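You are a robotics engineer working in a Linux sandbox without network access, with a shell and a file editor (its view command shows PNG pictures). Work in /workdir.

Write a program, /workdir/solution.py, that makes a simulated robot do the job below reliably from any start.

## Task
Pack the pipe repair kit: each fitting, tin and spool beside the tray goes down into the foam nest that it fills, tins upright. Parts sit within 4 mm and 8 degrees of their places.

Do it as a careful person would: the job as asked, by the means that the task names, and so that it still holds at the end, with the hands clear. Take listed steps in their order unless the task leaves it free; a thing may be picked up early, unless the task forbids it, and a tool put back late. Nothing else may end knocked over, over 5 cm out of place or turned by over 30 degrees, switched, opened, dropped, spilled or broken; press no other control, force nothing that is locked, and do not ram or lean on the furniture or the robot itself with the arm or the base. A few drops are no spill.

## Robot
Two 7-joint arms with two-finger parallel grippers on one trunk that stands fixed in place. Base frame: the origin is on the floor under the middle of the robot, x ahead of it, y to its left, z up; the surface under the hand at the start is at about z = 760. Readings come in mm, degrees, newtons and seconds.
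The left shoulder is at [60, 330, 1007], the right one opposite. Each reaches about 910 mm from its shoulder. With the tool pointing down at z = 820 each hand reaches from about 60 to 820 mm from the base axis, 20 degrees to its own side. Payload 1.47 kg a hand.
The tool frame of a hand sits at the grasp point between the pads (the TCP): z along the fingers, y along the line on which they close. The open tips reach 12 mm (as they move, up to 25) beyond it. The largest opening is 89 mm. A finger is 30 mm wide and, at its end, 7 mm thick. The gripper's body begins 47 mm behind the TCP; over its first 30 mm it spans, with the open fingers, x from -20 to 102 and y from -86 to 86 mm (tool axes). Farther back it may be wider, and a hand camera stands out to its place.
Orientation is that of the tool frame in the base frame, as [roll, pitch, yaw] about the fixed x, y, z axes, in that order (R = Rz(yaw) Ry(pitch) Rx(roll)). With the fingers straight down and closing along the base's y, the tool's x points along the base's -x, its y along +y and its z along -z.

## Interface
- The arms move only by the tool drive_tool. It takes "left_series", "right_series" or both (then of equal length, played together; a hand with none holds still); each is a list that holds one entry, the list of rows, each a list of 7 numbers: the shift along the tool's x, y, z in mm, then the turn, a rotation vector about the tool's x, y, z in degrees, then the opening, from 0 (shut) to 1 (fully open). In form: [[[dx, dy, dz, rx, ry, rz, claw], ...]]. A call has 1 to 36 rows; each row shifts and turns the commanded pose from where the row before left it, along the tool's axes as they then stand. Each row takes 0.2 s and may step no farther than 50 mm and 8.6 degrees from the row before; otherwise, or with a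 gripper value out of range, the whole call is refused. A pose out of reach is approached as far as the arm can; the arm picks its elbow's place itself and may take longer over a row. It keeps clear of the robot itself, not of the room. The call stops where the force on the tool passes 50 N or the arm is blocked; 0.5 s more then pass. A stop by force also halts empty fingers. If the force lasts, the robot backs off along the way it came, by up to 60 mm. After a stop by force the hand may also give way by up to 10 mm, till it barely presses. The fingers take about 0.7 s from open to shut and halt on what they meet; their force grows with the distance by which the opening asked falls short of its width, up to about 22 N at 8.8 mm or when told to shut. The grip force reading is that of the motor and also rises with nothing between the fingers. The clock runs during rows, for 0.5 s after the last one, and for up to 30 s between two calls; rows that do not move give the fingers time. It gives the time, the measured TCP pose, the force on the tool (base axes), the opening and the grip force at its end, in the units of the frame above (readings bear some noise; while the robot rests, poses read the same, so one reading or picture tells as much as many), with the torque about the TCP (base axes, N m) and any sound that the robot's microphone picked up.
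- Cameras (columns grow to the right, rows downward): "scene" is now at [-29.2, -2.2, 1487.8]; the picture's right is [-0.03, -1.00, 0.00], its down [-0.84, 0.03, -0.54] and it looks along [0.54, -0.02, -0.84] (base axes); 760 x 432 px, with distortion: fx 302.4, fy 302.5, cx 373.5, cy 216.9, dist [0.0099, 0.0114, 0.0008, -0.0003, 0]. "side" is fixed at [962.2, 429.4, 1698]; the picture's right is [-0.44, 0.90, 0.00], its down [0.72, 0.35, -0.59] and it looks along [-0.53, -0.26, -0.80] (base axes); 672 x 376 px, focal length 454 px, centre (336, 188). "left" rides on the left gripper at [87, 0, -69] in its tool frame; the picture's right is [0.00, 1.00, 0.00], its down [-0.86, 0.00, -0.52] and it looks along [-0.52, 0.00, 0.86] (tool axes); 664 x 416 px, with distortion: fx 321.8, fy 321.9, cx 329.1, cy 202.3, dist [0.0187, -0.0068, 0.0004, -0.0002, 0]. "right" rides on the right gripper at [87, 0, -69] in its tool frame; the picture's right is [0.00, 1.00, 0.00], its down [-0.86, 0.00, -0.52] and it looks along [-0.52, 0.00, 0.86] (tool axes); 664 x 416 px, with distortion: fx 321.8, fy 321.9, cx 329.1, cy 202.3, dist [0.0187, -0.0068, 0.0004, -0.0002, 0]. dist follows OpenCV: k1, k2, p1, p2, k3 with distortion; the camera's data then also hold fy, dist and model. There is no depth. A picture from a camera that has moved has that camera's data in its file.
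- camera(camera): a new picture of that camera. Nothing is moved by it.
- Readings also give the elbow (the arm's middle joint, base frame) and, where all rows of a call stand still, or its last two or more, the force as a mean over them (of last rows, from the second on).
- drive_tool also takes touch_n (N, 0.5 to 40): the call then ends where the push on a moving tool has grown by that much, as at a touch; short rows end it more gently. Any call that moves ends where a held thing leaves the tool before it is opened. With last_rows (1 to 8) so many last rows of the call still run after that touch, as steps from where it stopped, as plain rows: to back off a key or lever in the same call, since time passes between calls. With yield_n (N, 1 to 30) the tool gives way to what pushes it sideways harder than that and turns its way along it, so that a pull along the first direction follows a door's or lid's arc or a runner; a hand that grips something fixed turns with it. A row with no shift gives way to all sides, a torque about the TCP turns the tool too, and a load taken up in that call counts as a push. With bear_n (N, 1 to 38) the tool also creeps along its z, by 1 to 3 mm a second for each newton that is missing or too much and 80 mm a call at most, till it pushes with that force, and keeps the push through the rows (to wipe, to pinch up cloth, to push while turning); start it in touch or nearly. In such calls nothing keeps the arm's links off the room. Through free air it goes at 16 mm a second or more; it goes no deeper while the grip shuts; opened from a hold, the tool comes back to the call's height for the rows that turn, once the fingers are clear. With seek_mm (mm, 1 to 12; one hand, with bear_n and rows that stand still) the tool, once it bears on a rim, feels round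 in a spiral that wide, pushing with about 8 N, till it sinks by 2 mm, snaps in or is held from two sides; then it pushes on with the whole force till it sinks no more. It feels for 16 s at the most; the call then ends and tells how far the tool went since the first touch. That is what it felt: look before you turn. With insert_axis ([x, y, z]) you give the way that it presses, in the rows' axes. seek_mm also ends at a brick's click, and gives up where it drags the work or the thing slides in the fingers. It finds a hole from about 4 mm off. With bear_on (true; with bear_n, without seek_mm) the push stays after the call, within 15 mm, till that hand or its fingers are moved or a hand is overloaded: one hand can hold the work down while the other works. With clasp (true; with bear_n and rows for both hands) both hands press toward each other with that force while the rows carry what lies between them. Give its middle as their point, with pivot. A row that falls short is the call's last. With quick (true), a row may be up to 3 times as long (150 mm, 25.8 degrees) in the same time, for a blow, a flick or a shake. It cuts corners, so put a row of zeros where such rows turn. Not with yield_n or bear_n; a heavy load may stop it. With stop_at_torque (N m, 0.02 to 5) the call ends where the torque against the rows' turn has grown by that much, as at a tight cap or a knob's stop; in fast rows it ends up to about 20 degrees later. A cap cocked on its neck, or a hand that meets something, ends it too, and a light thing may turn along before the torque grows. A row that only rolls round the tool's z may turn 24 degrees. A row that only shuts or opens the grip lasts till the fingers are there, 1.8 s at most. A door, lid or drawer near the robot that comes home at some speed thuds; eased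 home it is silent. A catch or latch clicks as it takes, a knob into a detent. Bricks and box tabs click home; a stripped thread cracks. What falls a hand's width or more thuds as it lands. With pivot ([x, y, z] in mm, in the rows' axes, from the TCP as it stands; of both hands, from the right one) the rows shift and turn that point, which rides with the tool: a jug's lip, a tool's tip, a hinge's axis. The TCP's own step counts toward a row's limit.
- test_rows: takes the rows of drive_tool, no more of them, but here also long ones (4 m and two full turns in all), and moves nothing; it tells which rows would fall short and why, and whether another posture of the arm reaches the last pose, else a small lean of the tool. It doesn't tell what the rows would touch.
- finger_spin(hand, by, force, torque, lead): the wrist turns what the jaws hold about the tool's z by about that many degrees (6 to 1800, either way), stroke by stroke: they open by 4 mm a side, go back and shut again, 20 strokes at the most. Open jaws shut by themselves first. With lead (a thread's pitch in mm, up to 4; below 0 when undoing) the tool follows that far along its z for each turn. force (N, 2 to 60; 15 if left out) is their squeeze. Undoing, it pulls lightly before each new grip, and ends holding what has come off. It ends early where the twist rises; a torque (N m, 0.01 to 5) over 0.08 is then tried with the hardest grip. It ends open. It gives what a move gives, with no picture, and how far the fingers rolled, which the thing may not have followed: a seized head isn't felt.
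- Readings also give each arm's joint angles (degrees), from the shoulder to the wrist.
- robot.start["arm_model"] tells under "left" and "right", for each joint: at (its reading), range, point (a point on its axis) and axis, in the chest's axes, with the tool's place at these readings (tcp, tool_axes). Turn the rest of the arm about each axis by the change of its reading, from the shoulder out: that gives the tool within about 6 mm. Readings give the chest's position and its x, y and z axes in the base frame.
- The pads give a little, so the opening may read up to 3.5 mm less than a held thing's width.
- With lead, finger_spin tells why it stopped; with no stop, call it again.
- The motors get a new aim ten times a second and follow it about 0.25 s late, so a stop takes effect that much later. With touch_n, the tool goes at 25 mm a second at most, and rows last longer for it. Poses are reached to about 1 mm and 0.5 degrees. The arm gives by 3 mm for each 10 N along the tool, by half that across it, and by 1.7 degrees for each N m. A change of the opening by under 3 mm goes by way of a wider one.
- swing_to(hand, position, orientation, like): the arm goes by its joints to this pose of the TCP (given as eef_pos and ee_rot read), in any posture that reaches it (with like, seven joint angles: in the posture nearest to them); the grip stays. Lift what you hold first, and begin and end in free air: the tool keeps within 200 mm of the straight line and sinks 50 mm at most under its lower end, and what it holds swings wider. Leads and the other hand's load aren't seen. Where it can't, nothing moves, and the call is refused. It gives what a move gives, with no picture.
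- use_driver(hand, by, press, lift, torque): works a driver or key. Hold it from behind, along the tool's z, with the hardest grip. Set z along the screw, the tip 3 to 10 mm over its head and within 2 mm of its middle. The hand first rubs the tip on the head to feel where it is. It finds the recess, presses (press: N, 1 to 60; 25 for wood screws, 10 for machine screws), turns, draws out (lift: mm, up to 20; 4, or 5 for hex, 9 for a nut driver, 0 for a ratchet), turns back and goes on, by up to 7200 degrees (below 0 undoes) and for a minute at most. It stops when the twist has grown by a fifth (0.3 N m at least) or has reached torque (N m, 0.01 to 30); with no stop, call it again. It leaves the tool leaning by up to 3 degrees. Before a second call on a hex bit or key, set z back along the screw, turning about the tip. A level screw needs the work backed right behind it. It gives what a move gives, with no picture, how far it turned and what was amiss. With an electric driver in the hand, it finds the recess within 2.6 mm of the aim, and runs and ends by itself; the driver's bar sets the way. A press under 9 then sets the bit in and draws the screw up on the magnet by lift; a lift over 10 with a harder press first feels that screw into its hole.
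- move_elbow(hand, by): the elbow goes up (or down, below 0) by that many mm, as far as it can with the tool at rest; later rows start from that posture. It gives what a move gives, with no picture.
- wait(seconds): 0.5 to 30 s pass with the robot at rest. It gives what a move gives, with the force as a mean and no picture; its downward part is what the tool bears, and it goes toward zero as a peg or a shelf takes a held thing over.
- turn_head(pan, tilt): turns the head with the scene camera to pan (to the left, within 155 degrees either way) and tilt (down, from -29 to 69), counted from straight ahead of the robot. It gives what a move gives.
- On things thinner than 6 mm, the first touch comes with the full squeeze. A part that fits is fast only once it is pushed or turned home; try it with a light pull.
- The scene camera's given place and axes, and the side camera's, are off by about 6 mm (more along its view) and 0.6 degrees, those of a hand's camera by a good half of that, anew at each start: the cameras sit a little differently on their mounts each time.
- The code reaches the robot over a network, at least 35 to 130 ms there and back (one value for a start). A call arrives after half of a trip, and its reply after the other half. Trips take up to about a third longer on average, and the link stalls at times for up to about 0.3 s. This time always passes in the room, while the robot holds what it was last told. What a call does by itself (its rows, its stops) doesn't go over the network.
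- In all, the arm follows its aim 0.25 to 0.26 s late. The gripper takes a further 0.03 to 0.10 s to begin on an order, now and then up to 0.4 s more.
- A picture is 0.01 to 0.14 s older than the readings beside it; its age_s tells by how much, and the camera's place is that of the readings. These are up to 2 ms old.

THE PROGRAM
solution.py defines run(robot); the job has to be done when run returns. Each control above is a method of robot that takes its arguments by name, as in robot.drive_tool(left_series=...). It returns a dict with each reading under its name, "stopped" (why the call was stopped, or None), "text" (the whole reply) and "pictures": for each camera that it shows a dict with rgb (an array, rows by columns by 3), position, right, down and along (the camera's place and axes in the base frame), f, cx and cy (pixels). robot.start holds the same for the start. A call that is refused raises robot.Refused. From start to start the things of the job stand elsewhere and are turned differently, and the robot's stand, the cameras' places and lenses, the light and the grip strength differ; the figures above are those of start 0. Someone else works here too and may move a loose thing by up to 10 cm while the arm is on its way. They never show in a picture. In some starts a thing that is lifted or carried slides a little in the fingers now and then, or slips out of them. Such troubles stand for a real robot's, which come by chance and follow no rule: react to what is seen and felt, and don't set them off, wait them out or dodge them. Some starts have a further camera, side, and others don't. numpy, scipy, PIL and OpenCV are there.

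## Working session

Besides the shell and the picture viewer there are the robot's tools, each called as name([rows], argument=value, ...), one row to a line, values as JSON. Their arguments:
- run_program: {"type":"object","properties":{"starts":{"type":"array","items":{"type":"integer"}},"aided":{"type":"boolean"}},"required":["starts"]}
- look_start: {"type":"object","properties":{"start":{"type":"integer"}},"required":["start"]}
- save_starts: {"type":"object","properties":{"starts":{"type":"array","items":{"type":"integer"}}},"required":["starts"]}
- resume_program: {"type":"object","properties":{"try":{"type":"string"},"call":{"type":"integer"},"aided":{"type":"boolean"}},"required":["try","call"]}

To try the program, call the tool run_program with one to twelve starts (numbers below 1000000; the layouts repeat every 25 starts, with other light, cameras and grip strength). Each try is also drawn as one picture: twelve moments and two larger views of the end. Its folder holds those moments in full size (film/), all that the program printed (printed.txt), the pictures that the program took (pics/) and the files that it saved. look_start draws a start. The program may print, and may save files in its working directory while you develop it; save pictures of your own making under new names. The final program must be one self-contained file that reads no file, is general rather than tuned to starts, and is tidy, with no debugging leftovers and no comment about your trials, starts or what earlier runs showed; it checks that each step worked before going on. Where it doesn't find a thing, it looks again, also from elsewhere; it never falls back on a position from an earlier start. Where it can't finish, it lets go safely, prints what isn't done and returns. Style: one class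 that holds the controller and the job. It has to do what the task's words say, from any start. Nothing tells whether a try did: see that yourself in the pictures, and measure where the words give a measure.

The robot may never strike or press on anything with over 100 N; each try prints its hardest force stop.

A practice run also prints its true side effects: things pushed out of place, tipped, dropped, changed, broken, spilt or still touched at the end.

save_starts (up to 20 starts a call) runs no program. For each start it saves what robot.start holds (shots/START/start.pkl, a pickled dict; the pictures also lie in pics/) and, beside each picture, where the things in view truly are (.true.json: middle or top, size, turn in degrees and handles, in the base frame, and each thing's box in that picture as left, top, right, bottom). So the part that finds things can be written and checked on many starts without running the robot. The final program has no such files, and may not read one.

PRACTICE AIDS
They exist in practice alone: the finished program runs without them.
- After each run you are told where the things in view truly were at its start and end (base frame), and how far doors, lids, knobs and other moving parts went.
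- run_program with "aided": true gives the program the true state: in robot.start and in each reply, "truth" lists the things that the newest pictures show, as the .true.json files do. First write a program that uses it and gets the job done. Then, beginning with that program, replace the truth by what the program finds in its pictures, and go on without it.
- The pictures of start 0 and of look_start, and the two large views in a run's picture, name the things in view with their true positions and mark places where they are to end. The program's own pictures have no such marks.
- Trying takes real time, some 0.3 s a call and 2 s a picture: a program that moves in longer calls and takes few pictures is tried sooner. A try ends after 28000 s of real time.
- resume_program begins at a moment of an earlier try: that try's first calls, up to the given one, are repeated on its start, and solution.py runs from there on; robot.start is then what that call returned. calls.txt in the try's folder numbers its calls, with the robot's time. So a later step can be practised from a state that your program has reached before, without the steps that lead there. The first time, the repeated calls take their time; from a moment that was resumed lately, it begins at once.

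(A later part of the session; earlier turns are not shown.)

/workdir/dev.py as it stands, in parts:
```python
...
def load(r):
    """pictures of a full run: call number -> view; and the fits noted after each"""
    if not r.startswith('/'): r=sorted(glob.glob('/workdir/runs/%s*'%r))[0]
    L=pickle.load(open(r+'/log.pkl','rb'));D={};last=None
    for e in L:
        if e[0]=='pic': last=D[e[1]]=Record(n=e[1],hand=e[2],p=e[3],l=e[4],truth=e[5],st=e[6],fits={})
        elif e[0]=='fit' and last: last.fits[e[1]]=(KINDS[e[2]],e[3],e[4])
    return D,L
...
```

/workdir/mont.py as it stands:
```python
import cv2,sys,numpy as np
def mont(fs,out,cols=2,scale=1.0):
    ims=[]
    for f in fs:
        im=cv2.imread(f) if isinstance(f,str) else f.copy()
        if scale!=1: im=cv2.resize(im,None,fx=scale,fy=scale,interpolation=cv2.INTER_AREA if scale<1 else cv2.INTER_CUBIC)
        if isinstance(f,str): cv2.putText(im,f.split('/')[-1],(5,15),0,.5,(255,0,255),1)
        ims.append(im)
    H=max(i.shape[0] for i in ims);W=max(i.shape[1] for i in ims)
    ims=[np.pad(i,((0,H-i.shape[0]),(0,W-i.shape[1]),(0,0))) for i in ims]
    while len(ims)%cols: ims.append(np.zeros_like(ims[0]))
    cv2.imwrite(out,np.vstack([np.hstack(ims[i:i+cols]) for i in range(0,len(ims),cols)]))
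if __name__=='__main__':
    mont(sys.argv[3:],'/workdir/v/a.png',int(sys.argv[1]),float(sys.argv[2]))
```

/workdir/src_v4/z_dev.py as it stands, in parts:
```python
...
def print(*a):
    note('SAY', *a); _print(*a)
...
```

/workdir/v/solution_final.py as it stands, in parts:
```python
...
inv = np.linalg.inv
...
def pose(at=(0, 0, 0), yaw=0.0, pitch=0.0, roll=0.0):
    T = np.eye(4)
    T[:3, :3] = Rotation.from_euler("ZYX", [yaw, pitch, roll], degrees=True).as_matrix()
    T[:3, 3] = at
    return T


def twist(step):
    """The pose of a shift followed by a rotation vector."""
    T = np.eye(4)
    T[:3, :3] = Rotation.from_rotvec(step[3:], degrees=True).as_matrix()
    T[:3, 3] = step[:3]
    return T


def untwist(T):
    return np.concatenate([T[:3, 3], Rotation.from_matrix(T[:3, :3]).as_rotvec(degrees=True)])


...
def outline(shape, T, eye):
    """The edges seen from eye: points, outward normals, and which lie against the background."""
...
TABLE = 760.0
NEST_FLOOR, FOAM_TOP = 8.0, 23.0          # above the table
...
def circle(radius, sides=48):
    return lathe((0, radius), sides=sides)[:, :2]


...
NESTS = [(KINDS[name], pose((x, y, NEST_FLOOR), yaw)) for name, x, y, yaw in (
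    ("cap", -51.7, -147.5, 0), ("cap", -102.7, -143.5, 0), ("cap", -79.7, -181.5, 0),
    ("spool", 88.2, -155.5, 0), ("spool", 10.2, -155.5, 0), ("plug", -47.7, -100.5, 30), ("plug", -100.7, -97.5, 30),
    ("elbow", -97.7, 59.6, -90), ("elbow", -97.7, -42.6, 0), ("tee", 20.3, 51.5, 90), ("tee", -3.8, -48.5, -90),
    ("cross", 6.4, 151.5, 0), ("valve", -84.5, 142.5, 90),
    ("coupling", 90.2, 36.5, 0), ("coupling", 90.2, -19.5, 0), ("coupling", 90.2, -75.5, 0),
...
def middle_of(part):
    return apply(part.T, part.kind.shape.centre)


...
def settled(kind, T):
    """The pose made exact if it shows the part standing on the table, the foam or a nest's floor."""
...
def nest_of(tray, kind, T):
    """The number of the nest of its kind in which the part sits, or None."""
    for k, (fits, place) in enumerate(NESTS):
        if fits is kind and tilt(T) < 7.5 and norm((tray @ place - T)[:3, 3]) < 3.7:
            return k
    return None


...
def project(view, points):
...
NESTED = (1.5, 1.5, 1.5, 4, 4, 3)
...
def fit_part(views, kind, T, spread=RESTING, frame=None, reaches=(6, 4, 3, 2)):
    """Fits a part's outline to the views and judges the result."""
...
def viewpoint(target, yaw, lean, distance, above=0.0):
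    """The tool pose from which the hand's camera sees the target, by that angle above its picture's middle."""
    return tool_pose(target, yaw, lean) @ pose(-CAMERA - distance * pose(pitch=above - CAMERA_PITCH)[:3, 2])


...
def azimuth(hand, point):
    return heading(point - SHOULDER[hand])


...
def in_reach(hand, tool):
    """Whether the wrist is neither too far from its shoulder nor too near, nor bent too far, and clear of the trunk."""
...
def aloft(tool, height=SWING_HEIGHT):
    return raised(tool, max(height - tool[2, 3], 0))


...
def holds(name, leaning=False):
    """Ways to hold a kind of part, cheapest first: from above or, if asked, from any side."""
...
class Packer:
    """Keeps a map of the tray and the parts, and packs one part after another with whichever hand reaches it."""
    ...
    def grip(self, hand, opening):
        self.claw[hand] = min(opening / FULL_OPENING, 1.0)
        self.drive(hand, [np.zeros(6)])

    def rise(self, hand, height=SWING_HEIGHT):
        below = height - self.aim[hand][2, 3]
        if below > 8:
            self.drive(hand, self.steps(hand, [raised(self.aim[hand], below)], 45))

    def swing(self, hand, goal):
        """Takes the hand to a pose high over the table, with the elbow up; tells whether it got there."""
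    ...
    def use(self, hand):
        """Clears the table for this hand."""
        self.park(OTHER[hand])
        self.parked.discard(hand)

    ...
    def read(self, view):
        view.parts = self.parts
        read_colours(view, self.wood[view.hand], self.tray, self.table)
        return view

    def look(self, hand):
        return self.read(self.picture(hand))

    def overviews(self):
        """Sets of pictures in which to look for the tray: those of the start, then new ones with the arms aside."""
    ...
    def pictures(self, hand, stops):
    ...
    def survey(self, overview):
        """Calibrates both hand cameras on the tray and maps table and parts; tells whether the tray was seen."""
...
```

resume_program(try="018_start124", call=258)

```text
start 124: the program ran to its end; ended at 505 s after 3 calls; force stops 0; side effects: none; picture: runs/019_start124/film.png
truly, at the start (base frame, mm): cement tin middle [529.0, -430.0, 796.0], turned -30.0 degrees; primer tin middle [662.0, 304.0, 792.0], turned 104.0 degrees; slip coupling middle [567.0, 255.0, 787.0], turned -174.0 degrees; slip coupling middle [361.0, -330.0, 787.0], turned 155.0 degrees; slip coupling middle [657.0, -252.0, 787.0], turned 7.0 degrees; thread tape spool middle [474.0, 348.0, 771.0], turned -28.0 degrees; thread tape spool middle [372.0, -408.0, 771.0], turned 32.0 degrees; slip cross middle [497.0, -318.0, 777.0], turned -102.0 degrees; slip tee middle [371.0, 293.0, 777.0], turned -27.0 degrees; slip tee middle [285.0, -283.0, 777.0], turned 82.0 degrees; red-handled valve middle [268.0, -411.0, 790.0], turned -31.0 degrees; slip elbow middle [485.0, 252.0, 777.0], turned -54.0 degrees; slip elbow middle [269.0, 292.0, 777.0], turned 92.0 degrees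; brass hex plug middle [269.0, -108.0, 775.0], turned -80.0 degrees; brass hex plug middle [578.0, 324.0, 775.0], turned 4.0 degrees; pipe end cap middle [273.0, 98.0, 773.0], turned 162.0 degrees
truly, at the end (base frame, mm): cement tin middle [561.0, 132.0, 804.0], turned 15.0 degrees; primer tin middle [662.0, 304.0, 792.0], turned 104.0 degrees; slip coupling middle [567.0, 255.0, 787.0], turned -174.0 degrees; slip coupling middle [562.0, 6.0, 795.0], turned 175.0 degrees; slip coupling middle [561.0, -104.0, 795.0], turned 14.0 degrees; thread tape spool middle [559.0, -185.0, 779.0], turned -90.0 degrees; thread tape spool middle [481.0, -185.0, 779.0], turned 64.0 degrees; slip cross middle [477.0, 122.0, 785.0], turned -90.0 degrees; slip tee middle [479.0, -79.0, 785.0], turned -90.0 degrees; slip tee middle [479.0, 23.0, 785.0], turned 90.0 degrees; red-handled valve middle [387.0, 113.0, 798.0], turned 90.0 degrees; slip elbow middle [382.0, 20.0, 789.0], turned -89.0 degrees; slip elbow middle [385.0, -62.0, 785.0], turned 0.0 degrees; brass hex plug middle [371.0, -127.0, 783.0], turned -89.0 degrees; brass hex plug middle [423.0, -130.0, 783.0], turned -30.0 degrees; pipe end cap middle [392.0, -212.0, 781.0], turned 107.0 degrees
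None
clock: 503.0
left_eef_pos: [572.2, 255.9, 807.0]
left_ee_rot: [-179.7, -0.1, 61.7]
left_ft_force: [0.4, -0.1, 0.2]
left_moment: [0.01, 0.0, 0.04]
left_width: 49.7
left_finger_force: 0.1
left_joint angles: [8.3, 21.9, 0.0, 116.7, -0.3, 41.8, 70.3]
left_elbow: [215.3, 308.2, 1259.1]
right_eef_pos: [300.1, -520.3, 1000.3]
right_ee_rot: [180.0, -0.2, -100.1]
right_ft_force: [0.4, -0.8, 0.3]
right_moment: [0.05, -0.02, 0.0]
right_width: 56.9
right_finger_force: 0.1
right_joint angles: [-38.5, -33.9, 0.2, 142.0, -0.1, 71.8, 61.8]
right_elbow: [-34.0, -255.3, 1280.6]
left joints allow a turn about the tool's z of: [280.0, -140.0]
chest position: [0.0, -0.0, 1007.0]
chest axes: [[1.0, 0.0, 0.0], [0.0, 1.0, 0.0], [0.0, 0.0, 1.0]]
head pan, tilt: [-5.7, 57.4]
clock: 504.6
left_eef_pos: [572.2, 255.9, 807.2]
left_ee_rot: [-179.7, -0.1, 61.8]
left_ft_force: [0.2, -0.4, 0.5]
left_mean force: [-0.09, -0.05, -0.21]
left_moment: [0.01, -0.03, 0.0]
left_width: 49.7
left_finger_force: 0.0
left_joint angles: [8.3, 21.8, 0.0, 116.7, -0.3, 41.7, 70.3]
left_elbow: [218.8, 306.8, 1261.0]
right_eef_pos: [300.1, -520.3, 1000.3]
right_ee_rot: [180.0, -0.2, -100.1]
right_ft_force: [0.0, 0.9, 0.4]
right_mean force: [0.07, 0.01, -0.01]
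right_moment: [-0.01, -0.05, 0.02]
right_width: 56.9
right_finger_force: 0.1
right_joint angles: [-38.5, -33.9, 0.2, 142.0, -0.1, 71.8, 61.8]
right_elbow: [-34.0, -255.3, 1280.6]
chest position: [0.0, -0.0, 1007.0]
chest axes: [[1.0, 0.0, 0.0], [0.0, 1.0, 0.0], [0.0, 0.0, 1.0]]
head pan, tilt: [-5.7, 57.4]
```

```bash
cd /workdir; cp v/solution_final.py solution.py; md5sum solution.py; ls -t runs | head -2
```

```text
3d9f2ad8026b0922879ffd3b69a2f044  solution.py
019_start124
018_start115
```

```bash
cd /workdir; cat > solution.py <<'E'
def run(robot):
    s = robot.start
    print(s.get("stopped"), [l for l in s["text"].split("\n") if not l.startswith(("right", "chest", "head"))])
E
```

```text
(no output)
```

resume_program(try="018_start124", call=255)

```text
start 124: the program ran to its end; ended at 497 s after 0 calls; force stops 0; side effects: none; picture: runs/020_start124/film.png
truly, at the start (base frame, mm): cement tin middle [529.0, -430.0, 796.0], turned -30.0 degrees; primer tin middle [662.0, 304.0, 792.0], turned 104.0 degrees; slip coupling middle [567.0, 255.0, 787.0], turned -174.0 degrees; slip coupling middle [361.0, -330.0, 787.0], turned 155.0 degrees; slip coupling middle [657.0, -252.0, 787.0], turned 7.0 degrees; thread tape spool middle [474.0, 348.0, 771.0], turned -28.0 degrees; thread tape spool middle [372.0, -408.0, 771.0], turned 32.0 degrees; slip cross middle [497.0, -318.0, 777.0], turned -102.0 degrees; slip tee middle [371.0, 293.0, 777.0], turned -27.0 degrees; slip tee middle [285.0, -283.0, 777.0], turned 82.0 degrees; red-handled valve middle [268.0, -411.0, 790.0], turned -31.0 degrees; slip elbow middle [485.0, 252.0, 777.0], turned -54.0 degrees; slip elbow middle [269.0, 292.0, 777.0], turned 92.0 degrees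; brass hex plug middle [269.0, -108.0, 775.0], turned -80.0 degrees; brass hex plug middle [578.0, 324.0, 775.0], turned 4.0 degrees; pipe end cap middle [273.0, 98.0, 773.0], turned 162.0 degrees
truly, at the end (base frame, mm): cement tin middle [561.0, 132.0, 804.0], turned 15.0 degrees; primer tin middle [662.0, 304.0, 792.0], turned 104.0 degrees; slip coupling middle [567.0, 255.0, 787.0], turned -174.0 degrees; slip coupling middle [562.0, 6.0, 795.0], turned 175.0 degrees; slip coupling middle [561.0, -104.0, 795.0], turned 14.0 degrees; thread tape spool middle [559.0, -185.0, 779.0], turned -90.0 degrees; thread tape spool middle [481.0, -185.0, 779.0], turned 64.0 degrees; slip cross middle [477.0, 122.0, 785.0], turned -90.0 degrees; slip tee middle [479.0, -79.0, 785.0], turned -90.0 degrees; slip tee middle [479.0, 23.0, 785.0], turned 90.0 degrees; red-handled valve middle [387.0, 113.0, 798.0], turned 90.0 degrees; slip elbow middle [382.0, 20.0, 789.0], turned -89.0 degrees; slip elbow middle [385.0, -62.0, 785.0], turned 0.0 degrees; brass hex plug middle [371.0, -127.0, 783.0], turned -89.0 degrees; brass hex plug middle [423.0, -130.0, 783.0], turned -30.0 degrees; pipe end cap middle [392.0, -212.0, 781.0], turned 107.0 degrees
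None ['clock: 496.9', 'left_eef_pos: [566.6, 256.2, 950.5]', 'left_ee_rot: [-179.9, -0.2, 65.4]', 'left_ft_force: [0.4, -0.1, 0.3]', 'left_moment: [0.01, 0.0, 0.04]', 'left_width: 70.9', 'left_finger_force: 0.1', 'left_joint angles: [8.5, 8.8, -0.1, 108.9, -0.2, 62.2, 73.9]', 'left_elbow: [155.3, 317.2, 1288.1]']
```

resume_program(try="018_start124", call=257)

```text
start 124: the program ran to its end; ended at 499 s after 0 calls; force stops 0; side effects: none; picture: runs/021_start124/film.png
truly, at the start (base frame, mm): cement tin middle [529.0, -430.0, 796.0], turned -30.0 degrees; primer tin middle [662.0, 304.0, 792.0], turned 104.0 degrees; slip coupling middle [567.0, 255.0, 787.0], turned -174.0 degrees; slip coupling middle [361.0, -330.0, 787.0], turned 155.0 degrees; slip coupling middle [657.0, -252.0, 787.0], turned 7.0 degrees; thread tape spool middle [474.0, 348.0, 771.0], turned -28.0 degrees; thread tape spool middle [372.0, -408.0, 771.0], turned 32.0 degrees; slip cross middle [497.0, -318.0, 777.0], turned -102.0 degrees; slip tee middle [371.0, 293.0, 777.0], turned -27.0 degrees; slip tee middle [285.0, -283.0, 777.0], turned 82.0 degrees; red-handled valve middle [268.0, -411.0, 790.0], turned -31.0 degrees; slip elbow middle [485.0, 252.0, 777.0], turned -54.0 degrees; slip elbow middle [269.0, 292.0, 777.0], turned 92.0 degrees; brass hex plug middle [269.0, -108.0, 775.0], turned -80.0 degrees; brass hex plug middle [578.0, 324.0, 775.0], turned 4.0 degrees; pipe end cap middle [273.0, 98.0, 773.0], turned 162.0 degrees
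truly, at the end (base frame, mm): cement tin middle [561.0, 132.0, 804.0], turned 15.0 degrees; primer tin middle [662.0, 304.0, 792.0], turned 104.0 degrees; slip coupling middle [567.0, 255.0, 787.0], turned -174.0 degrees; slip coupling middle [562.0, 6.0, 795.0], turned 175.0 degrees; slip coupling middle [561.0, -104.0, 795.0], turned 14.0 degrees; thread tape spool middle [559.0, -185.0, 779.0], turned -90.0 degrees; thread tape spool middle [481.0, -185.0, 779.0], turned 64.0 degrees; slip cross middle [477.0, 122.0, 785.0], turned -90.0 degrees; slip tee middle [479.0, -79.0, 785.0], turned -90.0 degrees; slip tee middle [479.0, 23.0, 785.0], turned 90.0 degrees; red-handled valve middle [387.0, 113.0, 798.0], turned 90.0 degrees; slip elbow middle [382.0, 20.0, 789.0], turned -89.0 degrees; slip elbow middle [385.0, -62.0, 785.0], turned 0.0 degrees; brass hex plug middle [371.0, -127.0, 783.0], turned -89.0 degrees; brass hex plug middle [423.0, -130.0, 783.0], turned -30.0 degrees; pipe end cap middle [392.0, -212.0, 781.0], turned 107.0 degrees
None ['clock: 499.3', 'left_eef_pos: [561.3, 254.9, 867.7]', 'left_ee_rot: [-179.7, -0.1, 61.8]', 'left_ft_force: [0.4, -0.1, 0.3]', 'left_moment: [0.01, 0.0, 0.04]', 'left_width: 49.7', 'left_finger_force: 0.1', 'left_joint angles: [8.4, 13.9, 0.2, 116.7, -0.4, 49.7, 70.6]', 'left_elbow: [179.3, 313.2, 1279.1]', "left joints allow a turn about the tool's z of: [250.0, -110.0]"]
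```

```bash
cd /workdir; cp v/solution_final.py solution.py; md5sum solution.py
```

```text
3d9f2ad8026b0922879ffd3b69a2f044  solution.py
```

```bash
cd /workdir; cat > solution.py <<'E'
def run(robot):
    print(robot.start["left_eef_pos"])
    for k in range(3):
        r = robot.wait(seconds=0.5)
        print(r["clock"], r["left_eef_pos"], r["left_ee_rot"], r["left_elbow"], r["stopped"], "left_width" in r)
    r = robot.drive_tool(left_series=[[[0, 0, 0, 0, 0, 0, 49.4 / 89]]])
    print(r["clock"], r["left_eef_pos"], r["left_ee_rot"], r["stopped"])
E
```

```text
(no output)
```

resume_program(try="018_start124", call=257)

```text
start 124: the program ran to its end; ended at 504 s after 4 calls; force stops 0; side effects: none; picture: runs/022_start124/film.png
truly, at the start (base frame, mm): cement tin middle [529.0, -430.0, 796.0], turned -30.0 degrees; primer tin middle [662.0, 304.0, 792.0], turned 104.0 degrees; slip coupling middle [567.0, 255.0, 787.0], turned -174.0 degrees; slip coupling middle [361.0, -330.0, 787.0], turned 155.0 degrees; slip coupling middle [657.0, -252.0, 787.0], turned 7.0 degrees; thread tape spool middle [474.0, 348.0, 771.0], turned -28.0 degrees; thread tape spool middle [372.0, -408.0, 771.0], turned 32.0 degrees; slip cross middle [497.0, -318.0, 777.0], turned -102.0 degrees; slip tee middle [371.0, 293.0, 777.0], turned -27.0 degrees; slip tee middle [285.0, -283.0, 777.0], turned 82.0 degrees; red-handled valve middle [268.0, -411.0, 790.0], turned -31.0 degrees; slip elbow middle [485.0, 252.0, 777.0], turned -54.0 degrees; slip elbow middle [269.0, 292.0, 777.0], turned 92.0 degrees; brass hex plug middle [269.0, -108.0, 775.0], turned -80.0 degrees; brass hex plug middle [578.0, 324.0, 775.0], turned 4.0 degrees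; pipe end cap middle [273.0, 98.0, 773.0], turned 162.0 degrees
truly, at the end (base frame, mm): cement tin middle [561.0, 132.0, 804.0], turned 15.0 degrees; primer tin middle [662.0, 304.0, 792.0], turned 104.0 degrees; slip coupling middle [567.0, 255.0, 787.0], turned -174.0 degrees; slip coupling middle [562.0, 6.0, 795.0], turned 175.0 degrees; slip coupling middle [561.0, -104.0, 795.0], turned 14.0 degrees; thread tape spool middle [559.0, -185.0, 779.0], turned -90.0 degrees; thread tape spool middle [481.0, -185.0, 779.0], turned 64.0 degrees; slip cross middle [477.0, 122.0, 785.0], turned -90.0 degrees; slip tee middle [479.0, -79.0, 785.0], turned -90.0 degrees; slip tee middle [479.0, 23.0, 785.0], turned 90.0 degrees; red-handled valve middle [387.0, 113.0, 798.0], turned 90.0 degrees; slip elbow middle [382.0, 20.0, 789.0], turned -89.0 degrees; slip elbow middle [385.0, -62.0, 785.0], turned 0.0 degrees; brass hex plug middle [371.0, -127.0, 783.0], turned -89.0 degrees; brass hex plug middle [423.0, -130.0, 783.0], turned -30.0 degrees; pipe end cap middle [392.0, -212.0, 781.0], turned 107.0 degrees
[561.3, 254.9, 867.7]
500.4 [561.3, 255.0, 867.6] [-179.7, -0.1, 61.8] [179.3, 313.2, 1279.1] None True
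501.6 [561.3, 255.0, 867.7] [-179.7, -0.1, 61.8] [179.3, 313.2, 1279.1] None True
502.7 [561.3, 255.0, 867.7] [-179.7, -0.1, 61.8] [179.3, 313.2, 1279.1] None True
503.5 [561.3, 255.0, 867.7] [-179.7, -0.1, 61.8] None
```

```bash
cd /workdir; cp v/solution_final.py solution.py; md5sum solution.py
```

```text
3d9f2ad8026b0922879ffd3b69a2f044  solution.py
```

```bash
cd /workdir; cat > solution.py <<'E'
def run(robot):
    print(robot.start["left_eef_pos"], robot.start["left_joint angles"])
    for dz, kw in ((1, {}), (5, {}), (5, {"touch_n": 4}), (-11, {}), (-30, {}), (30, {})):
        r = robot.drive_tool(left_series=[[[0, 0, dz, 0, 0, 0, 49.4 / 89], [0, 0, 0, 0, 0, 0, 49.4 / 89]]], **kw)
        print(dz, r["clock"], r["left_eef_pos"], r["left_ee_rot"], r["left_joint angles"], r["stopped"])
E
```

```text
(no output)
```

resume_program(try="018_start124", call=257)

```text
start 124: the program ran to its end; ended at 506 s after 6 calls; force stops 0; side effects: none; picture: runs/023_start124/film.png
truly, at the start (base frame, mm): cement tin middle [529.0, -430.0, 796.0], turned -30.0 degrees; primer tin middle [662.0, 304.0, 792.0], turned 104.0 degrees; slip coupling middle [567.0, 255.0, 787.0], turned -174.0 degrees; slip coupling middle [361.0, -330.0, 787.0], turned 155.0 degrees; slip coupling middle [657.0, -252.0, 787.0], turned 7.0 degrees; thread tape spool middle [474.0, 348.0, 771.0], turned -28.0 degrees; thread tape spool middle [372.0, -408.0, 771.0], turned 32.0 degrees; slip cross middle [497.0, -318.0, 777.0], turned -102.0 degrees; slip tee middle [371.0, 293.0, 777.0], turned -27.0 degrees; slip tee middle [285.0, -283.0, 777.0], turned 82.0 degrees; red-handled valve middle [268.0, -411.0, 790.0], turned -31.0 degrees; slip elbow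 middle [485.0, 252.0, 777.0], turned -54.0 degrees; slip elbow middle [269.0, 292.0, 777.0], turned 92.0 degrees; brass hex plug middle [269.0, -108.0, 775.0], turned -80.0 degrees; brass hex plug middle [578.0, 324.0, 775.0], turned 4.0 degrees; pipe end cap middle [273.0, 98.0, 773.0], turned 162.0 degrees
truly, at the end (base frame, mm): cement tin middle [561.0, 132.0, 804.0], turned 15.0 degrees; primer tin middle [662.0, 304.0, 792.0], turned 104.0 degrees; slip coupling middle [567.0, 255.0, 787.0], turned -174.0 degrees; slip coupling middle [562.0, 6.0, 795.0], turned 175.0 degrees; slip coupling middle [561.0, -104.0, 795.0], turned 14.0 degrees; thread tape spool middle [559.0, -185.0, 779.0], turned -90.0 degrees; thread tape spool middle [481.0, -185.0, 779.0], turned 64.0 degrees; slip cross middle [477.0, 122.0, 785.0], turned -90.0 degrees; slip tee middle [479.0, -79.0, 785.0], turned -90.0 degrees; slip tee middle [479.0, 23.0, 785.0], turned 90.0 degrees; red-handled valve middle [387.0, 113.0, 798.0], turned 90.0 degrees; slip elbow middle [382.0, 20.0, 789.0], turned -89.0 degrees; slip elbow middle [385.0, -62.0, 785.0], turned 0.0 degrees; brass hex plug middle [371.0, -127.0, 783.0], turned -89.0 degrees; brass hex plug middle [423.0, -130.0, 783.0], turned -30.0 degrees; pipe end cap middle [392.0, -212.0, 781.0], turned 107.0 degrees
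[561.3, 254.9, 867.7] [8.4, 13.9, 0.2, 116.7, -0.4, 49.7, 70.6]
1 500.3 [563.5, 254.5, 865.8] [-179.7, -0.1, 61.8] [8.4, 14.5, 0.2, 116.3, -0.3, 49.5, 70.6] None
5 501.4 [563.7, 254.7, 860.3] [-179.7, -0.1, 61.8] [8.4, 15.0, 0.2, 116.5, -0.4, 48.7, 70.6] None
5 502.4 [565.1, 254.4, 854.6] [-179.7, -0.1, 61.8] [8.4, 15.7, 0.2, 116.5, -0.4, 48.0, 70.6] None
-11 503.5 [564.1, 254.5, 865.0] [-179.7, -0.1, 61.8] [8.4, 14.6, 0.2, 116.2, -0.3, 49.4, 70.6] None
-30 504.6 [566.4, 255.7, 896.2] [-179.8, -0.1, 61.8] [8.3, 12.4, 0.1, 113.7, -0.3, 54.2, 70.4] None
30 505.7 [565.8, 253.6, 863.3] [-179.7, -0.1, 61.7] [8.5, 15.2, 0.2, 115.8, -0.3, 49.4, 70.6] None
```

```bash
cd /workdir; cp v/solution_final.py solution.py; md5sum solution.py
```

```text
3d9f2ad8026b0922879ffd3b69a2f044  solution.py
```

```bash
cd /workdir; sed '/^def run(robot)/,$d' v/solution_final.py > solution.py; cat >> solution.py <<'E'
def run(robot):
    import pickle
    p = Packer(robot)
    p.rise("left")
    ov = p.overviews(); next(ov)
    print("survey", p.survey(next(ov)), p.tray[:3, 3].round(1), [q.kind.name for q in p.parts])
    for k, (kind, T) in enumerate(NESTS):
        if k not in (14, 16):
            p.parts.append(Record(kind=kind, T=p.tray @ T, nest=k))
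    elbow = next(q for q in p.parts if q.nest == 7)
    store = []
    p.use("left")
    for hold in holds("elbow"):
        tool = aloft(elbow.T @ hold.tool)
        if in_reach("left", tool):
            p.swing("left", tool); p.grip("left", hold.width + 7)
            view = p.look("left"); store.append(view)
            for q in p.parts:
                if q.nest in (7, 8):
                    fit = fit_part([view], q.kind, q.T, NESTED)
                    print("verify", q.nest, round(fit.support, 2), untwist(inv(q.T) @ fit.T).round(1), nest_of(p.tray, q.kind, settled(q.kind, fit.T)))
    stops = [viewpoint((*p.tray[:2, 3], TABLE + FOAM_TOP), azimuth("left", p.tray[:3, 3]) + turn, lean, 360, 13)
             for turn, lean in ((90, 0), (0, 0), (-90, 0), (0, 45), (45, 40), (-45, 40))]
    views = [p.read(v) for v in p.pictures("left", [s for s in stops if in_reach("left", s)][:3])]
    for q in p.parts:
        if q.nest is not None:
            fit = fit_part(views, q.kind, q.T, NESTED)
            if q.nest in (7, 8):
                print("final", q.nest, round(fit.support, 2), untwist(inv(q.T) @ fit.T).round(1), nest_of(p.tray, q.kind, settled(q.kind, fit.T)))
    pickle.dump((store, views, p.tray, p.parts), open("seat.pkl", "wb"))
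E
```

```text
(no output)
```

resume_program(try="018_start124", call=257)

```text
start 124: the program ran to its end; ended at 591 s after 54 calls; force stops 0; side effects: none; picture: runs/024_start124/film.png
truly, at the start (base frame, mm): cement tin middle [529.0, -430.0, 796.0], turned -30.0 degrees; primer tin middle [662.0, 304.0, 792.0], turned 104.0 degrees; slip coupling middle [567.0, 255.0, 787.0], turned -174.0 degrees; slip coupling middle [361.0, -330.0, 787.0], turned 155.0 degrees; slip coupling middle [657.0, -252.0, 787.0], turned 7.0 degrees; thread tape spool middle [474.0, 348.0, 771.0], turned -28.0 degrees; thread tape spool middle [372.0, -408.0, 771.0], turned 32.0 degrees; slip cross middle [497.0, -318.0, 777.0], turned -102.0 degrees; slip tee middle [371.0, 293.0, 777.0], turned -27.0 degrees; slip tee middle [285.0, -283.0, 777.0], turned 82.0 degrees; red-handled valve middle [268.0, -411.0, 790.0], turned -31.0 degrees; slip elbow middle [485.0, 252.0, 777.0], turned -54.0 degrees; slip elbow middle [269.0, 292.0, 777.0], turned 92.0 degrees; brass hex plug middle [269.0, -108.0, 775.0], turned -80.0 degrees; brass hex plug middle [578.0, 324.0, 775.0], turned 4.0 degrees; pipe end cap middle [273.0, 98.0, 773.0], turned 162.0 degrees
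truly, at the end (base frame, mm): cement tin middle [561.0, 132.0, 804.0], turned 15.0 degrees; primer tin middle [662.0, 304.0, 792.0], turned 104.0 degrees; slip coupling middle [567.0, 255.0, 787.0], turned -174.0 degrees; slip coupling middle [562.0, 6.0, 795.0], turned 175.0 degrees; slip coupling middle [561.0, -104.0, 795.0], turned 14.0 degrees; thread tape spool middle [559.0, -185.0, 779.0], turned -90.0 degrees; thread tape spool middle [481.0, -185.0, 779.0], turned 64.0 degrees; slip cross middle [477.0, 122.0, 785.0], turned -90.0 degrees; slip tee middle [479.0, -79.0, 785.0], turned -90.0 degrees; slip tee middle [479.0, 23.0, 785.0], turned 90.0 degrees; red-handled valve middle [387.0, 113.0, 798.0], turned 90.0 degrees; slip elbow middle [382.0, 20.0, 789.0], turned -89.0 degrees; slip elbow middle [385.0, -62.0, 785.0], turned 0.0 degrees; brass hex plug middle [371.0, -127.0, 783.0], turned -89.0 degrees; brass hex plug middle [423.0, -130.0, 783.0], turned -30.0 degrees; pipe end cap middle [392.0, -212.0, 781.0], turned 107.0 degrees
survey True [470.5 -30.1 760.4] ['coupling', 'primer tin']
verify 7 0.81 [-0.1 -0.8  0.1  0.1 -0.5  1.3] 7
verify 8 0.97 [ 0.8 -0.2 -0.9  0.2 -0.5 -0. ] 8
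verify 7 0.79 [-0.9 -0.9 -0.3  1.3  0.8  1.3] 7
verify 8 0.93 [ 0.6  0.8 -0.6  1.1  0.3 -0.5] 8
verify 7 0.69 [-1.  -1.   0.1 -0.6  1.   0.5] 7
verify 8 0.9 [ 1.2  0.3 -0.2  1.   0.1 -0.6] 8
verify 7 0.72 [-0.3 -1.3  0.1  0.3 -0.3  0.8] 7
verify 8 0.97 [ 1.1 -0.3 -0.4 -0.9 -1.   0.1] 8
final 7 0.81 [-0.6 -1.5  0.2 -1.8  0.3  0.6] 7
final 8 0.86 [ 1.   0.3 -0.5  0.6 -0.1 -0.3] 8
```

```bash
cd /workdir; cp v/solution_final.py solution.py; md5sum solution.py; ls runs/024_start124 runs/024_start124/pics | grep -v json | tr '\n' ' '
```

```text
3d9f2ad8026b0922879ffd3b69a2f044  solution.py
runs/024_start124: calls.txt film film.png pics printed.txt seat.pkl solution.py  runs/024_start124/pics: 303_scene.png 306_left.png 308_left.png 311_left.png 313_left.png 315_left.png 317_left.png 321_right.png 324_right.png 327_right.png 329_right.png 331_right.png 333_right.png 338_left.png 341_left.png 344_left.png 347_left.png 350_left.png 352_left.png 354_left.png 
```

```bash
cd /workdir; cat > t40.py <<'E'
import pickle,cv2,numpy as np
from solution import *
from mont import mont
store,views,tray,parts=pickle.load(open('runs/024_start124/seat.pkl','rb'))
names=['338','341','344','347','350','352','354']
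q=next(p for p in parts if p.nest==7); q8=next(p for p in parts if p.nest==8)
al=store+views
for qq in (q,q8):
  for vs,lab in ((al,'all'),(views,'final')):
    best=[]
    for rx,ry in ((0,0),(12,0),(-12,0),(0,12),(0,-12),(9,-9),(-9,9),(9,9),(-9,-9)):
        c=pose(qq.kind.shape.centre)
        T=qq.T@c@twist(np.array([0,0,3.0*bool(rx or ry),rx,ry,0]))@inv(c)
        f=fit_part(vs,qq.kind,T,(4,4,4,12,12,5),reaches=(6,4,3,2,2))
        best.append((round(f.match,2),round(f.support,2),untwist(inv(qq.T@c)@f.T@c).round(1).tolist(),f))
    best.sort(key=lambda b:-b[0])
    print(qq.nest,lab,[b[:3] for b in best[:2]], 'nominal start',[b[:3] for b in best if b[3] is not None][-1])
ims=[]
for n,v in zip(names,al):
    im=cv2.imread(f'runs/024_start124/pics/{n}_left.png'); u,w=project(v,middle_of(q)).astype(int)
    im=np.pad(im,((60,60),(60,60),(0,0)))[w:w+120,u:u+120]; im=cv2.resize(im,None,fx=3,fy=3,interpolation=cv2.INTER_CUBIC)
    for pt in project(v,outline(q.kind.shape,q.T,v.T[:3,3])[0]):
        cv2.circle(im,tuple(np.int32((pt-(u-60,w-60)+.5)*3-.5)),1,(255,0,255),-1)
    ims.append(im)
mont(ims,'v/a.png',4,1)
E
python t40.py
```

```text
7 all [(0.65, 0.88, [-0.5, -2.0, 3.4, 22.0, 0.7, 1.1]), (0.64, 0.87, [-0.6, -1.8, 3.2, 20.5, 0.4, 1.2])] nominal start (0.56, 0.76, [-0.7, -1.0, -0.2, 0.5, 0.4, 0.9])
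7 final [(0.64, 0.91, [-0.5, -2.1, 3.5, 22.2, 0.3, 1.3]), (0.64, 0.91, [-0.5, -1.9, 3.5, 20.7, -0.1, 1.4])] nominal start (0.55, 0.81, [-0.7, -0.9, -0.2, -2.5, 0.5, 0.7])
8 all [(0.67, 0.9, [1.0, 0.1, -0.3, 0.5, 0.1, -0.1]), (0.67, 0.89, [1.0, 0.1, -0.3, 0.5, -0.1, -0.1])] nominal start (0.67, 0.9, [1.0, 0.1, -0.3, 0.5, -0.1, -0.2])
8 final [(0.67, 0.86, [1.1, -0.1, 0.0, 0.3, -1.0, -0.1]), (0.67, 0.86, [1.1, 0.0, -0.1, 0.6, -0.7, -0.2])] nominal start (0.65, 0.86, [1.0, 0.1, -0.4, 0.7, -0.1, -0.3])
```

View /workdir/v/a.png

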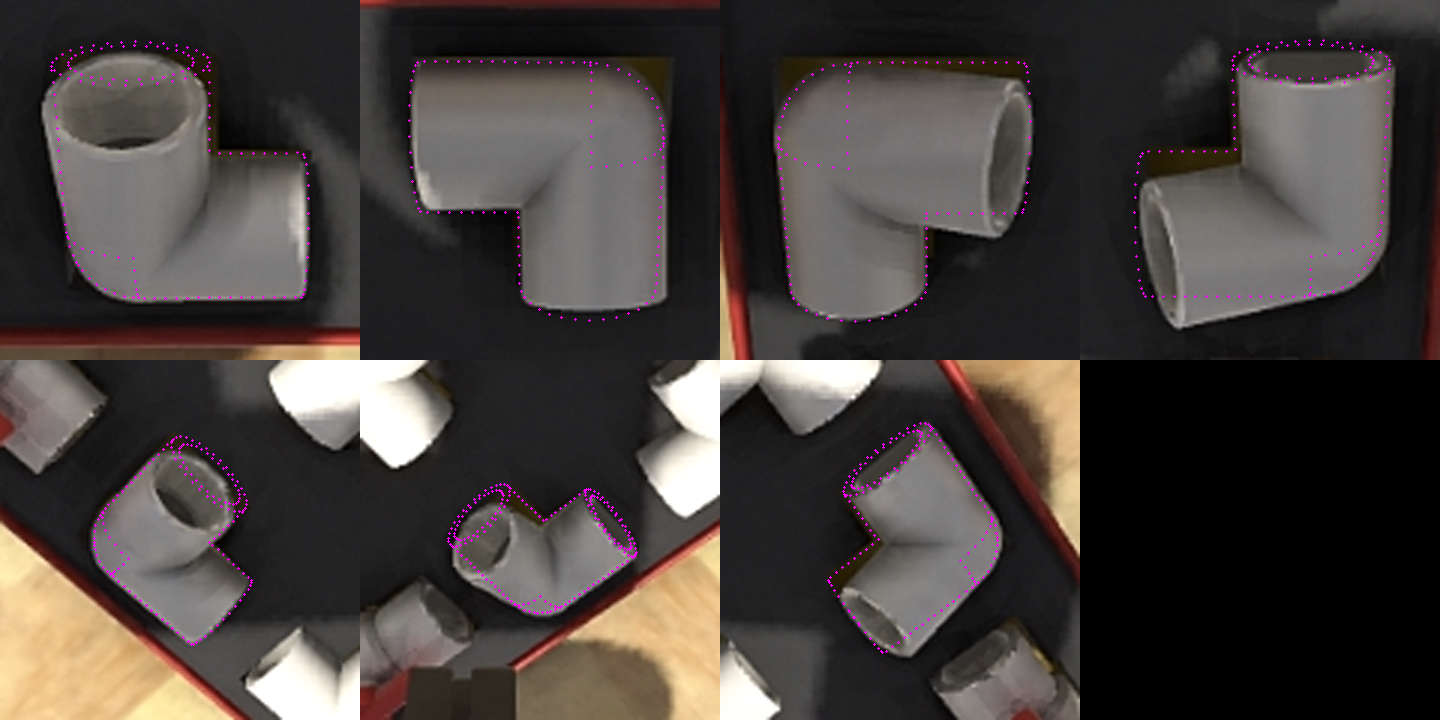

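```bash
cd /workdir; cat dev.py | head -70; cat build.sh; cat src/y_drop.py | head -40; ls src; ls runs/014_start*/ | head -12; nproc; grep -n "NESTED" src/*.py
```

```text
import sys,time,pickle,glob,os
exec(open('/workdir/src/a_geom.py').read()+open('/workdir/src/b_vision.py').read()+open('/workdir/src/c_arm.py').read())
def note(*a,**k): pass
from lib0 import truth,st
from mont import mont
np.set_printoptions(suppress=True,precision=2,linewidth=160)
NM={'cement tin':'cement tin','primer tin':'primer tin','slip coupling':'coupling','thread tape spool':'spool','slip cross':'cross','slip tee':'tee','red-handled valve':'valve','slip elbow':'elbow','brass hex plug':'plug','pipe end cap':'cap'}
def mkview(h,p,l,mount=np.eye(4)):
    v=add_hand(make_view(p,mount),pose(l[h+'_eef_pos'],*l[h+'_ee_rot'][::-1]),l[h+'_width']);v.rgb=p['rgb'];v.hand=h
    return v
def true_parts(s):
    out=[]
    for t in truth(s%25):
        k=KINDS[NM[t['name']]];T=pose(yaw=t['yaw']);c=apply(T,k.shape.centre)
        out.append((k,pose((t['centre'][0]-c[0],t['centre'][1]-c[1],TABLE),t['yaw'])))
    return out
def draw(v,things,scale=1):
    im=np.ascontiguousarray(v.rgb[:,:,::-1])
    if scale!=1: im=cv2.resize(im,None,fx=scale,fy=scale,interpolation=cv2.INTER_CUBIC)
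    for k,T in things:
        pts,n,o=outline(k.shape,T,v.T[:3,3])
        for a,b in zip((project(v,pts)+.5)*scale-.5,o): cv2.circle(im,tuple(np.round(a).astype(int)),0,(0,255,0) if b else (255,0,255),-1)
    return im
def crop(v,im,c,half,scale=1):
    u=np.round((project(v,c)+.5)*scale).astype(int);h=int(half*scale)
    return cv2.getRectSubPix(im,(2*h,2*h),(float(u[0]),float(u[1])))
SURVEYS=sorted(glob.glob('/workdir/runs/00[67]_start*'))
def survey(r):
    L=pickle.load(open(r+'/log.pkl','rb'));V={}
    c=r+'/cal.pkl'
    if not os.path.exists(c):
        C={}
        for h in HANDS:
            vs=[mkview(*x) for x in L if x[0]==h];C[h]=calibrate(vs,locate_tray(vs))
        pickle.dump(C,open(c,'wb'))
    C=pickle.load(open(c,'rb'))
    return int(r.split('start')[1]),C['left'][0],{h:[mkview(*x,C[h][1]) for x in L if x[0]==h] for h in HANDS}
def load(r):
    """pictures of a full run: call number -> view; and the fits noted after each"""
    if not r.startswith('/'): r=sorted(glob.glob('/workdir/runs/%s*'%r))[0]
    L=pickle.load(open(r+'/log.pkl','rb'));D={};last=None
    for e in L:
        if e[0]=='pic': last=D[e[1]]=Record(n=e[1],hand=e[2],p=e[3],l=e[4],truth=e[5],st=e[6],fits={})
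        elif e[0]=='fit' and last: last.fits[e[1]]=(KINDS[e[2]],e[3],e[4])
    return D,L
def view_of(d):
    p=dict(d.p,rgb=cv2.imdecode(d.p['rgb'],1));s=d.st
    v=mkview(d.hand,p,d.l,s['mount'].get(d.hand,np.eye(4)))
    v.parts=[Record(kind=KINDS[n],T=T,nest=k) for n,T,k in s['parts']]
    if s['table'] is not None: read_colours(v,s['wood'][d.hand],s['tray'],s['table'])
    return v
def draw_edges(v,im,e,scale=1):
    if e is None: return im
    for a,g in zip((project(v,e.points)+.5)*scale-.5,agreement(e)): cv2.circle(im,tuple(np.round(a).astype(int)),1,(0,255,0) if g>.3 else (0,0,255),-1)
    return im
def recal(D):
    """recalibrate an old run with the present code"""
    ns=sorted(D);M={}
    for h in HANDS:
        vs=[mkview(h,dict(D[n].p,rgb=cv2.imdecode(D[n].p['rgb'],1)),D[n].l) for n in ns if D[n].hand==h][:6]
        tray,M[h],_=calibrate(vs,locate_tray(vs))
    for d in D.values(): d.st=dict(d.st,mount=M,tray=tray)
    return M,tray
#!/bin/bash
cd /workdir; cat src/a_geom.py src/b_vision.py src/c_arm.py src/d_job.py $1 src/z_dev.py > solution.py; python -c "import solution"

# ---- practice only: lets go of parts on the way, to try the recovery
DROP = {'p':0.1, 'most':5, 'cap':0.35, 'plug':0.35, 'valve':0.6, 'coupling':0.25, 'primer tin':0.5, 'cement tin':0.4, 'seed':2, 'shift':None}
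class Packer(Packer):
    dropping = False
    def __init__(s, robot):
        super().__init__(robot); s.rng = np.random.default_rng(int(abs(sum(robot.start['right_eef_pos']) * 100)) + DROP.get('seed', 0)); s.drops = 0; s.last = None
    def carry(s, plan):
        s.dropping = s.drops < DROP['most'] and plan.part.kind.name != s.last and s.rng.random() < DROP.get(plan.part.kind.name, DROP['p']) and max(lean_of(s.aim[plan.hand]), lean_of(plan.place @ inv(plan.held))) < 25
        s.cur = plan
        if not s.dropping: s.last = None
        super().carry(plan)
    def drive(s, hand, steps, **limits):
        if not s.dropping: return super().drive(hand, steps, **limits)
        s.dropping = False; s.drops += 1; s.last = s.cur.part.kind.name
        steps = steps[:33]
        r = int(s.rng.integers(len(steps) // 4, len(steps) - 1)); wide = min(1.0, (s.cur.width + 14) / 89)
        rows = [[*map(float, st), 0.0 if k < r else wide] for k, st in enumerate((steps + [np.zeros(6)] * 3)[:r + 3])]
        s.reading = s.robot.drive_tool(**{hand + '_series': [rows]})
        s.aim[hand] = s.tool(hand); s.claw[hand] = wide
        note('DROP', s.last, r, len(steps), s.aim[hand][:3, 3], apply(inv(s.tray), s.aim[hand][:3, 3]))
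        return 'let go on purpose; the commanded pose is now the measured one'
    plans_done = 0
    def pick(s, plan):
        s.plans_done += 1
        super().pick(plan)
        if s.plans_done == DROP.get('shift'):
            a = s.rng.uniform(0, 2 * np.pi); d = s.rng.uniform(30, 100)
            M = pose((d * np.cos(a), d * np.sin(a), 0)) @ s.tray @ pose(yaw=s.rng.uniform(-6, 6)) @ inv(s.tray)
            note('DROP tray', untwist(inv(s.tray) @ M @ s.tray))
            s.tray = M @ s.tray
            if plan.nest is not None: plan.place = M @ plan.place
            for p in s.parts:
                if p.nest is not None: p.T = M @ p.T
a_geom.py
b_vision.py
c_arm.py
d_job.py
x_exp.py
y_drop.py
z_dev.py
runs/014_start25/:
calls.txt
film
film.png
log.pkl
notes.txt
pics
printed.txt
solution.py

runs/014_start26/:
calls.txt
2
src/b_vision.py:328:NESTED = (1.5, 1.5, 1.5, 4, 4, 3)
src/d_job.py:193:                fit = fit_part(views, part.kind, part.T, NESTED if packed else RESTING)
src/d_job.py:505:        fit = fit_part([self.read(view)], part.kind, part.T, RESTING if plan.nest is None else NESTED)
```

```bash
cd /workdir; cat src/z_dev.py; grep -n "note(" src/d_job.py | cut -c1-170; cat sm.sh
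```

```text
# ---- development recorder
import pickle, time, traceback
LOG = []; NOTES = []
def note(tag, *items, frame=None):
    out = []
    items = list(items)
    if items and hasattr(items[0], 'quality') and len(items) > 1 and np.shape(items[1]) == (4, 4):
        fit, T = items[:2]
        F = pose(apply(T, fit.kind.shape.centre)) if frame is None else frame
        items[:2] = ['q%.2f s%.2f' % (fit.quality, fit.shown), untwist(inv(F) @ fit.T @ inv(T) @ F)]
        LOG.append(('fit', tag, fit.kind.name, fit.T, T))
    for x in items:
        out.append('[' + ' '.join('%.1f' % v for v in x) + ']' if isinstance(x, (np.ndarray, list)) else '%.2f' % x if isinstance(x, float) else str(x))
    NOTES.append('%3d %s ' % (CALLS[0], tag) + ' '.join(out))
    open('notes.txt', 'a').write(NOTES[-1] + '\n')
CALLS = [0]
class Spy:
    def __init__(s, robot): s._r = robot; s.start = robot.start; s.Refused = robot.Refused; s.last = robot.start
    def __getattr__(s, name):
        def call(**kw):
            CALLS[0] += 1
            try: r = getattr(s._r, name)(**kw)
            except s.Refused as e:
                note('REFUSED', name, str(e)[:200]); raise
            if name == 'camera':
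                c = kw['camera']; p = dict(r['pictures'][c]); p['rgb'] = cv2.imencode('.png', p['rgb'])[1]
                k = s.packer
                LOG.append(('pic', CALLS[0], c, p, {a: b for a, b in {**k.reading, **r}.items() if a not in ('pictures', 'arm_model')}, r.get('truth'),
                            dict(tray=k.tray, table=k.table, mount=dict(k.mount), wood=dict(k.wood), parts=[(q.kind.name, q.T, q.nest) for q in k.parts])))
            else:
                LOG.append(('call', CALLS[0], name, kw, {a: b for a, b in r.items() if a != 'pictures'}))
                if r['stopped'] and 'as much as was asked' not in r['stopped']: note('STOP', r['stopped'][:200])
            return r
        return call
_print = print
def print(*a):
    note('SAY', *a); _print(*a)
def run(robot):
    spy = Spy(robot); spy.packer = k = Packer(spy)
    try: k.run()
    except Exception: _print(traceback.format_exc()[-1500:])
    pickle.dump(LOG, open('log.pkl', 'wb'))
155:        note("MAP", len(self.parts), [p.quality for p in self.parts], [setattr(p, "told", 1) for p in self.parts][0])
166:        note("tray", untwist(inv(self.tray) @ tray)[[0, 1, 5]], support(measure(tray, 3)))
197:                        note("forget", part.kind.name, middle_of(part), fit.quality, fit.support, fit.shown)
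202:            if not hasattr(part, "told"): part.told = note("NEW", part.kind.name, middle_of(part), tilt(part.T), part.quality)
204:        note("MAP", len(self.parts), sum(p.nest is not None for p in self.parts), str(wanted(self.parts)))
388:        note("look", fit, T, fit.support)
403:        note("grip", fit, centred, fit.match, plan.width)
457:        note("down", (self.tool(hand) - goal)[:3, 3], home)
465:            note("loop", radius, (self.tool(hand) - goal)[:3, 3])
470:            note("push", (self.tool(hand) - goal)[:3, 3])
506:        note("seated", fit, part.T, fit.support)
525:        note("PLAN", hand, part.kind.name, plan.nest, middle_of(part), tilt(part.T), lean_of(plan.source @ plan.hold.tool), lean_of(plan.place @ plan.hold.tool), self
#!/bin/bash
for r in "$@"; do for d in runs/$r*; do echo "== $d loops $(grep -c ' loop ' $d/notes.txt) plans $(grep -c PLAN $d/notes.txt)"; grep -E "DROP|SAY|MAP.*'|NEW|forget|REFUSED|PLAN.*None" $d/notes.txt | grep -v "on purpose" | cut -c1-110 | head -${N:-45}; done; done
```

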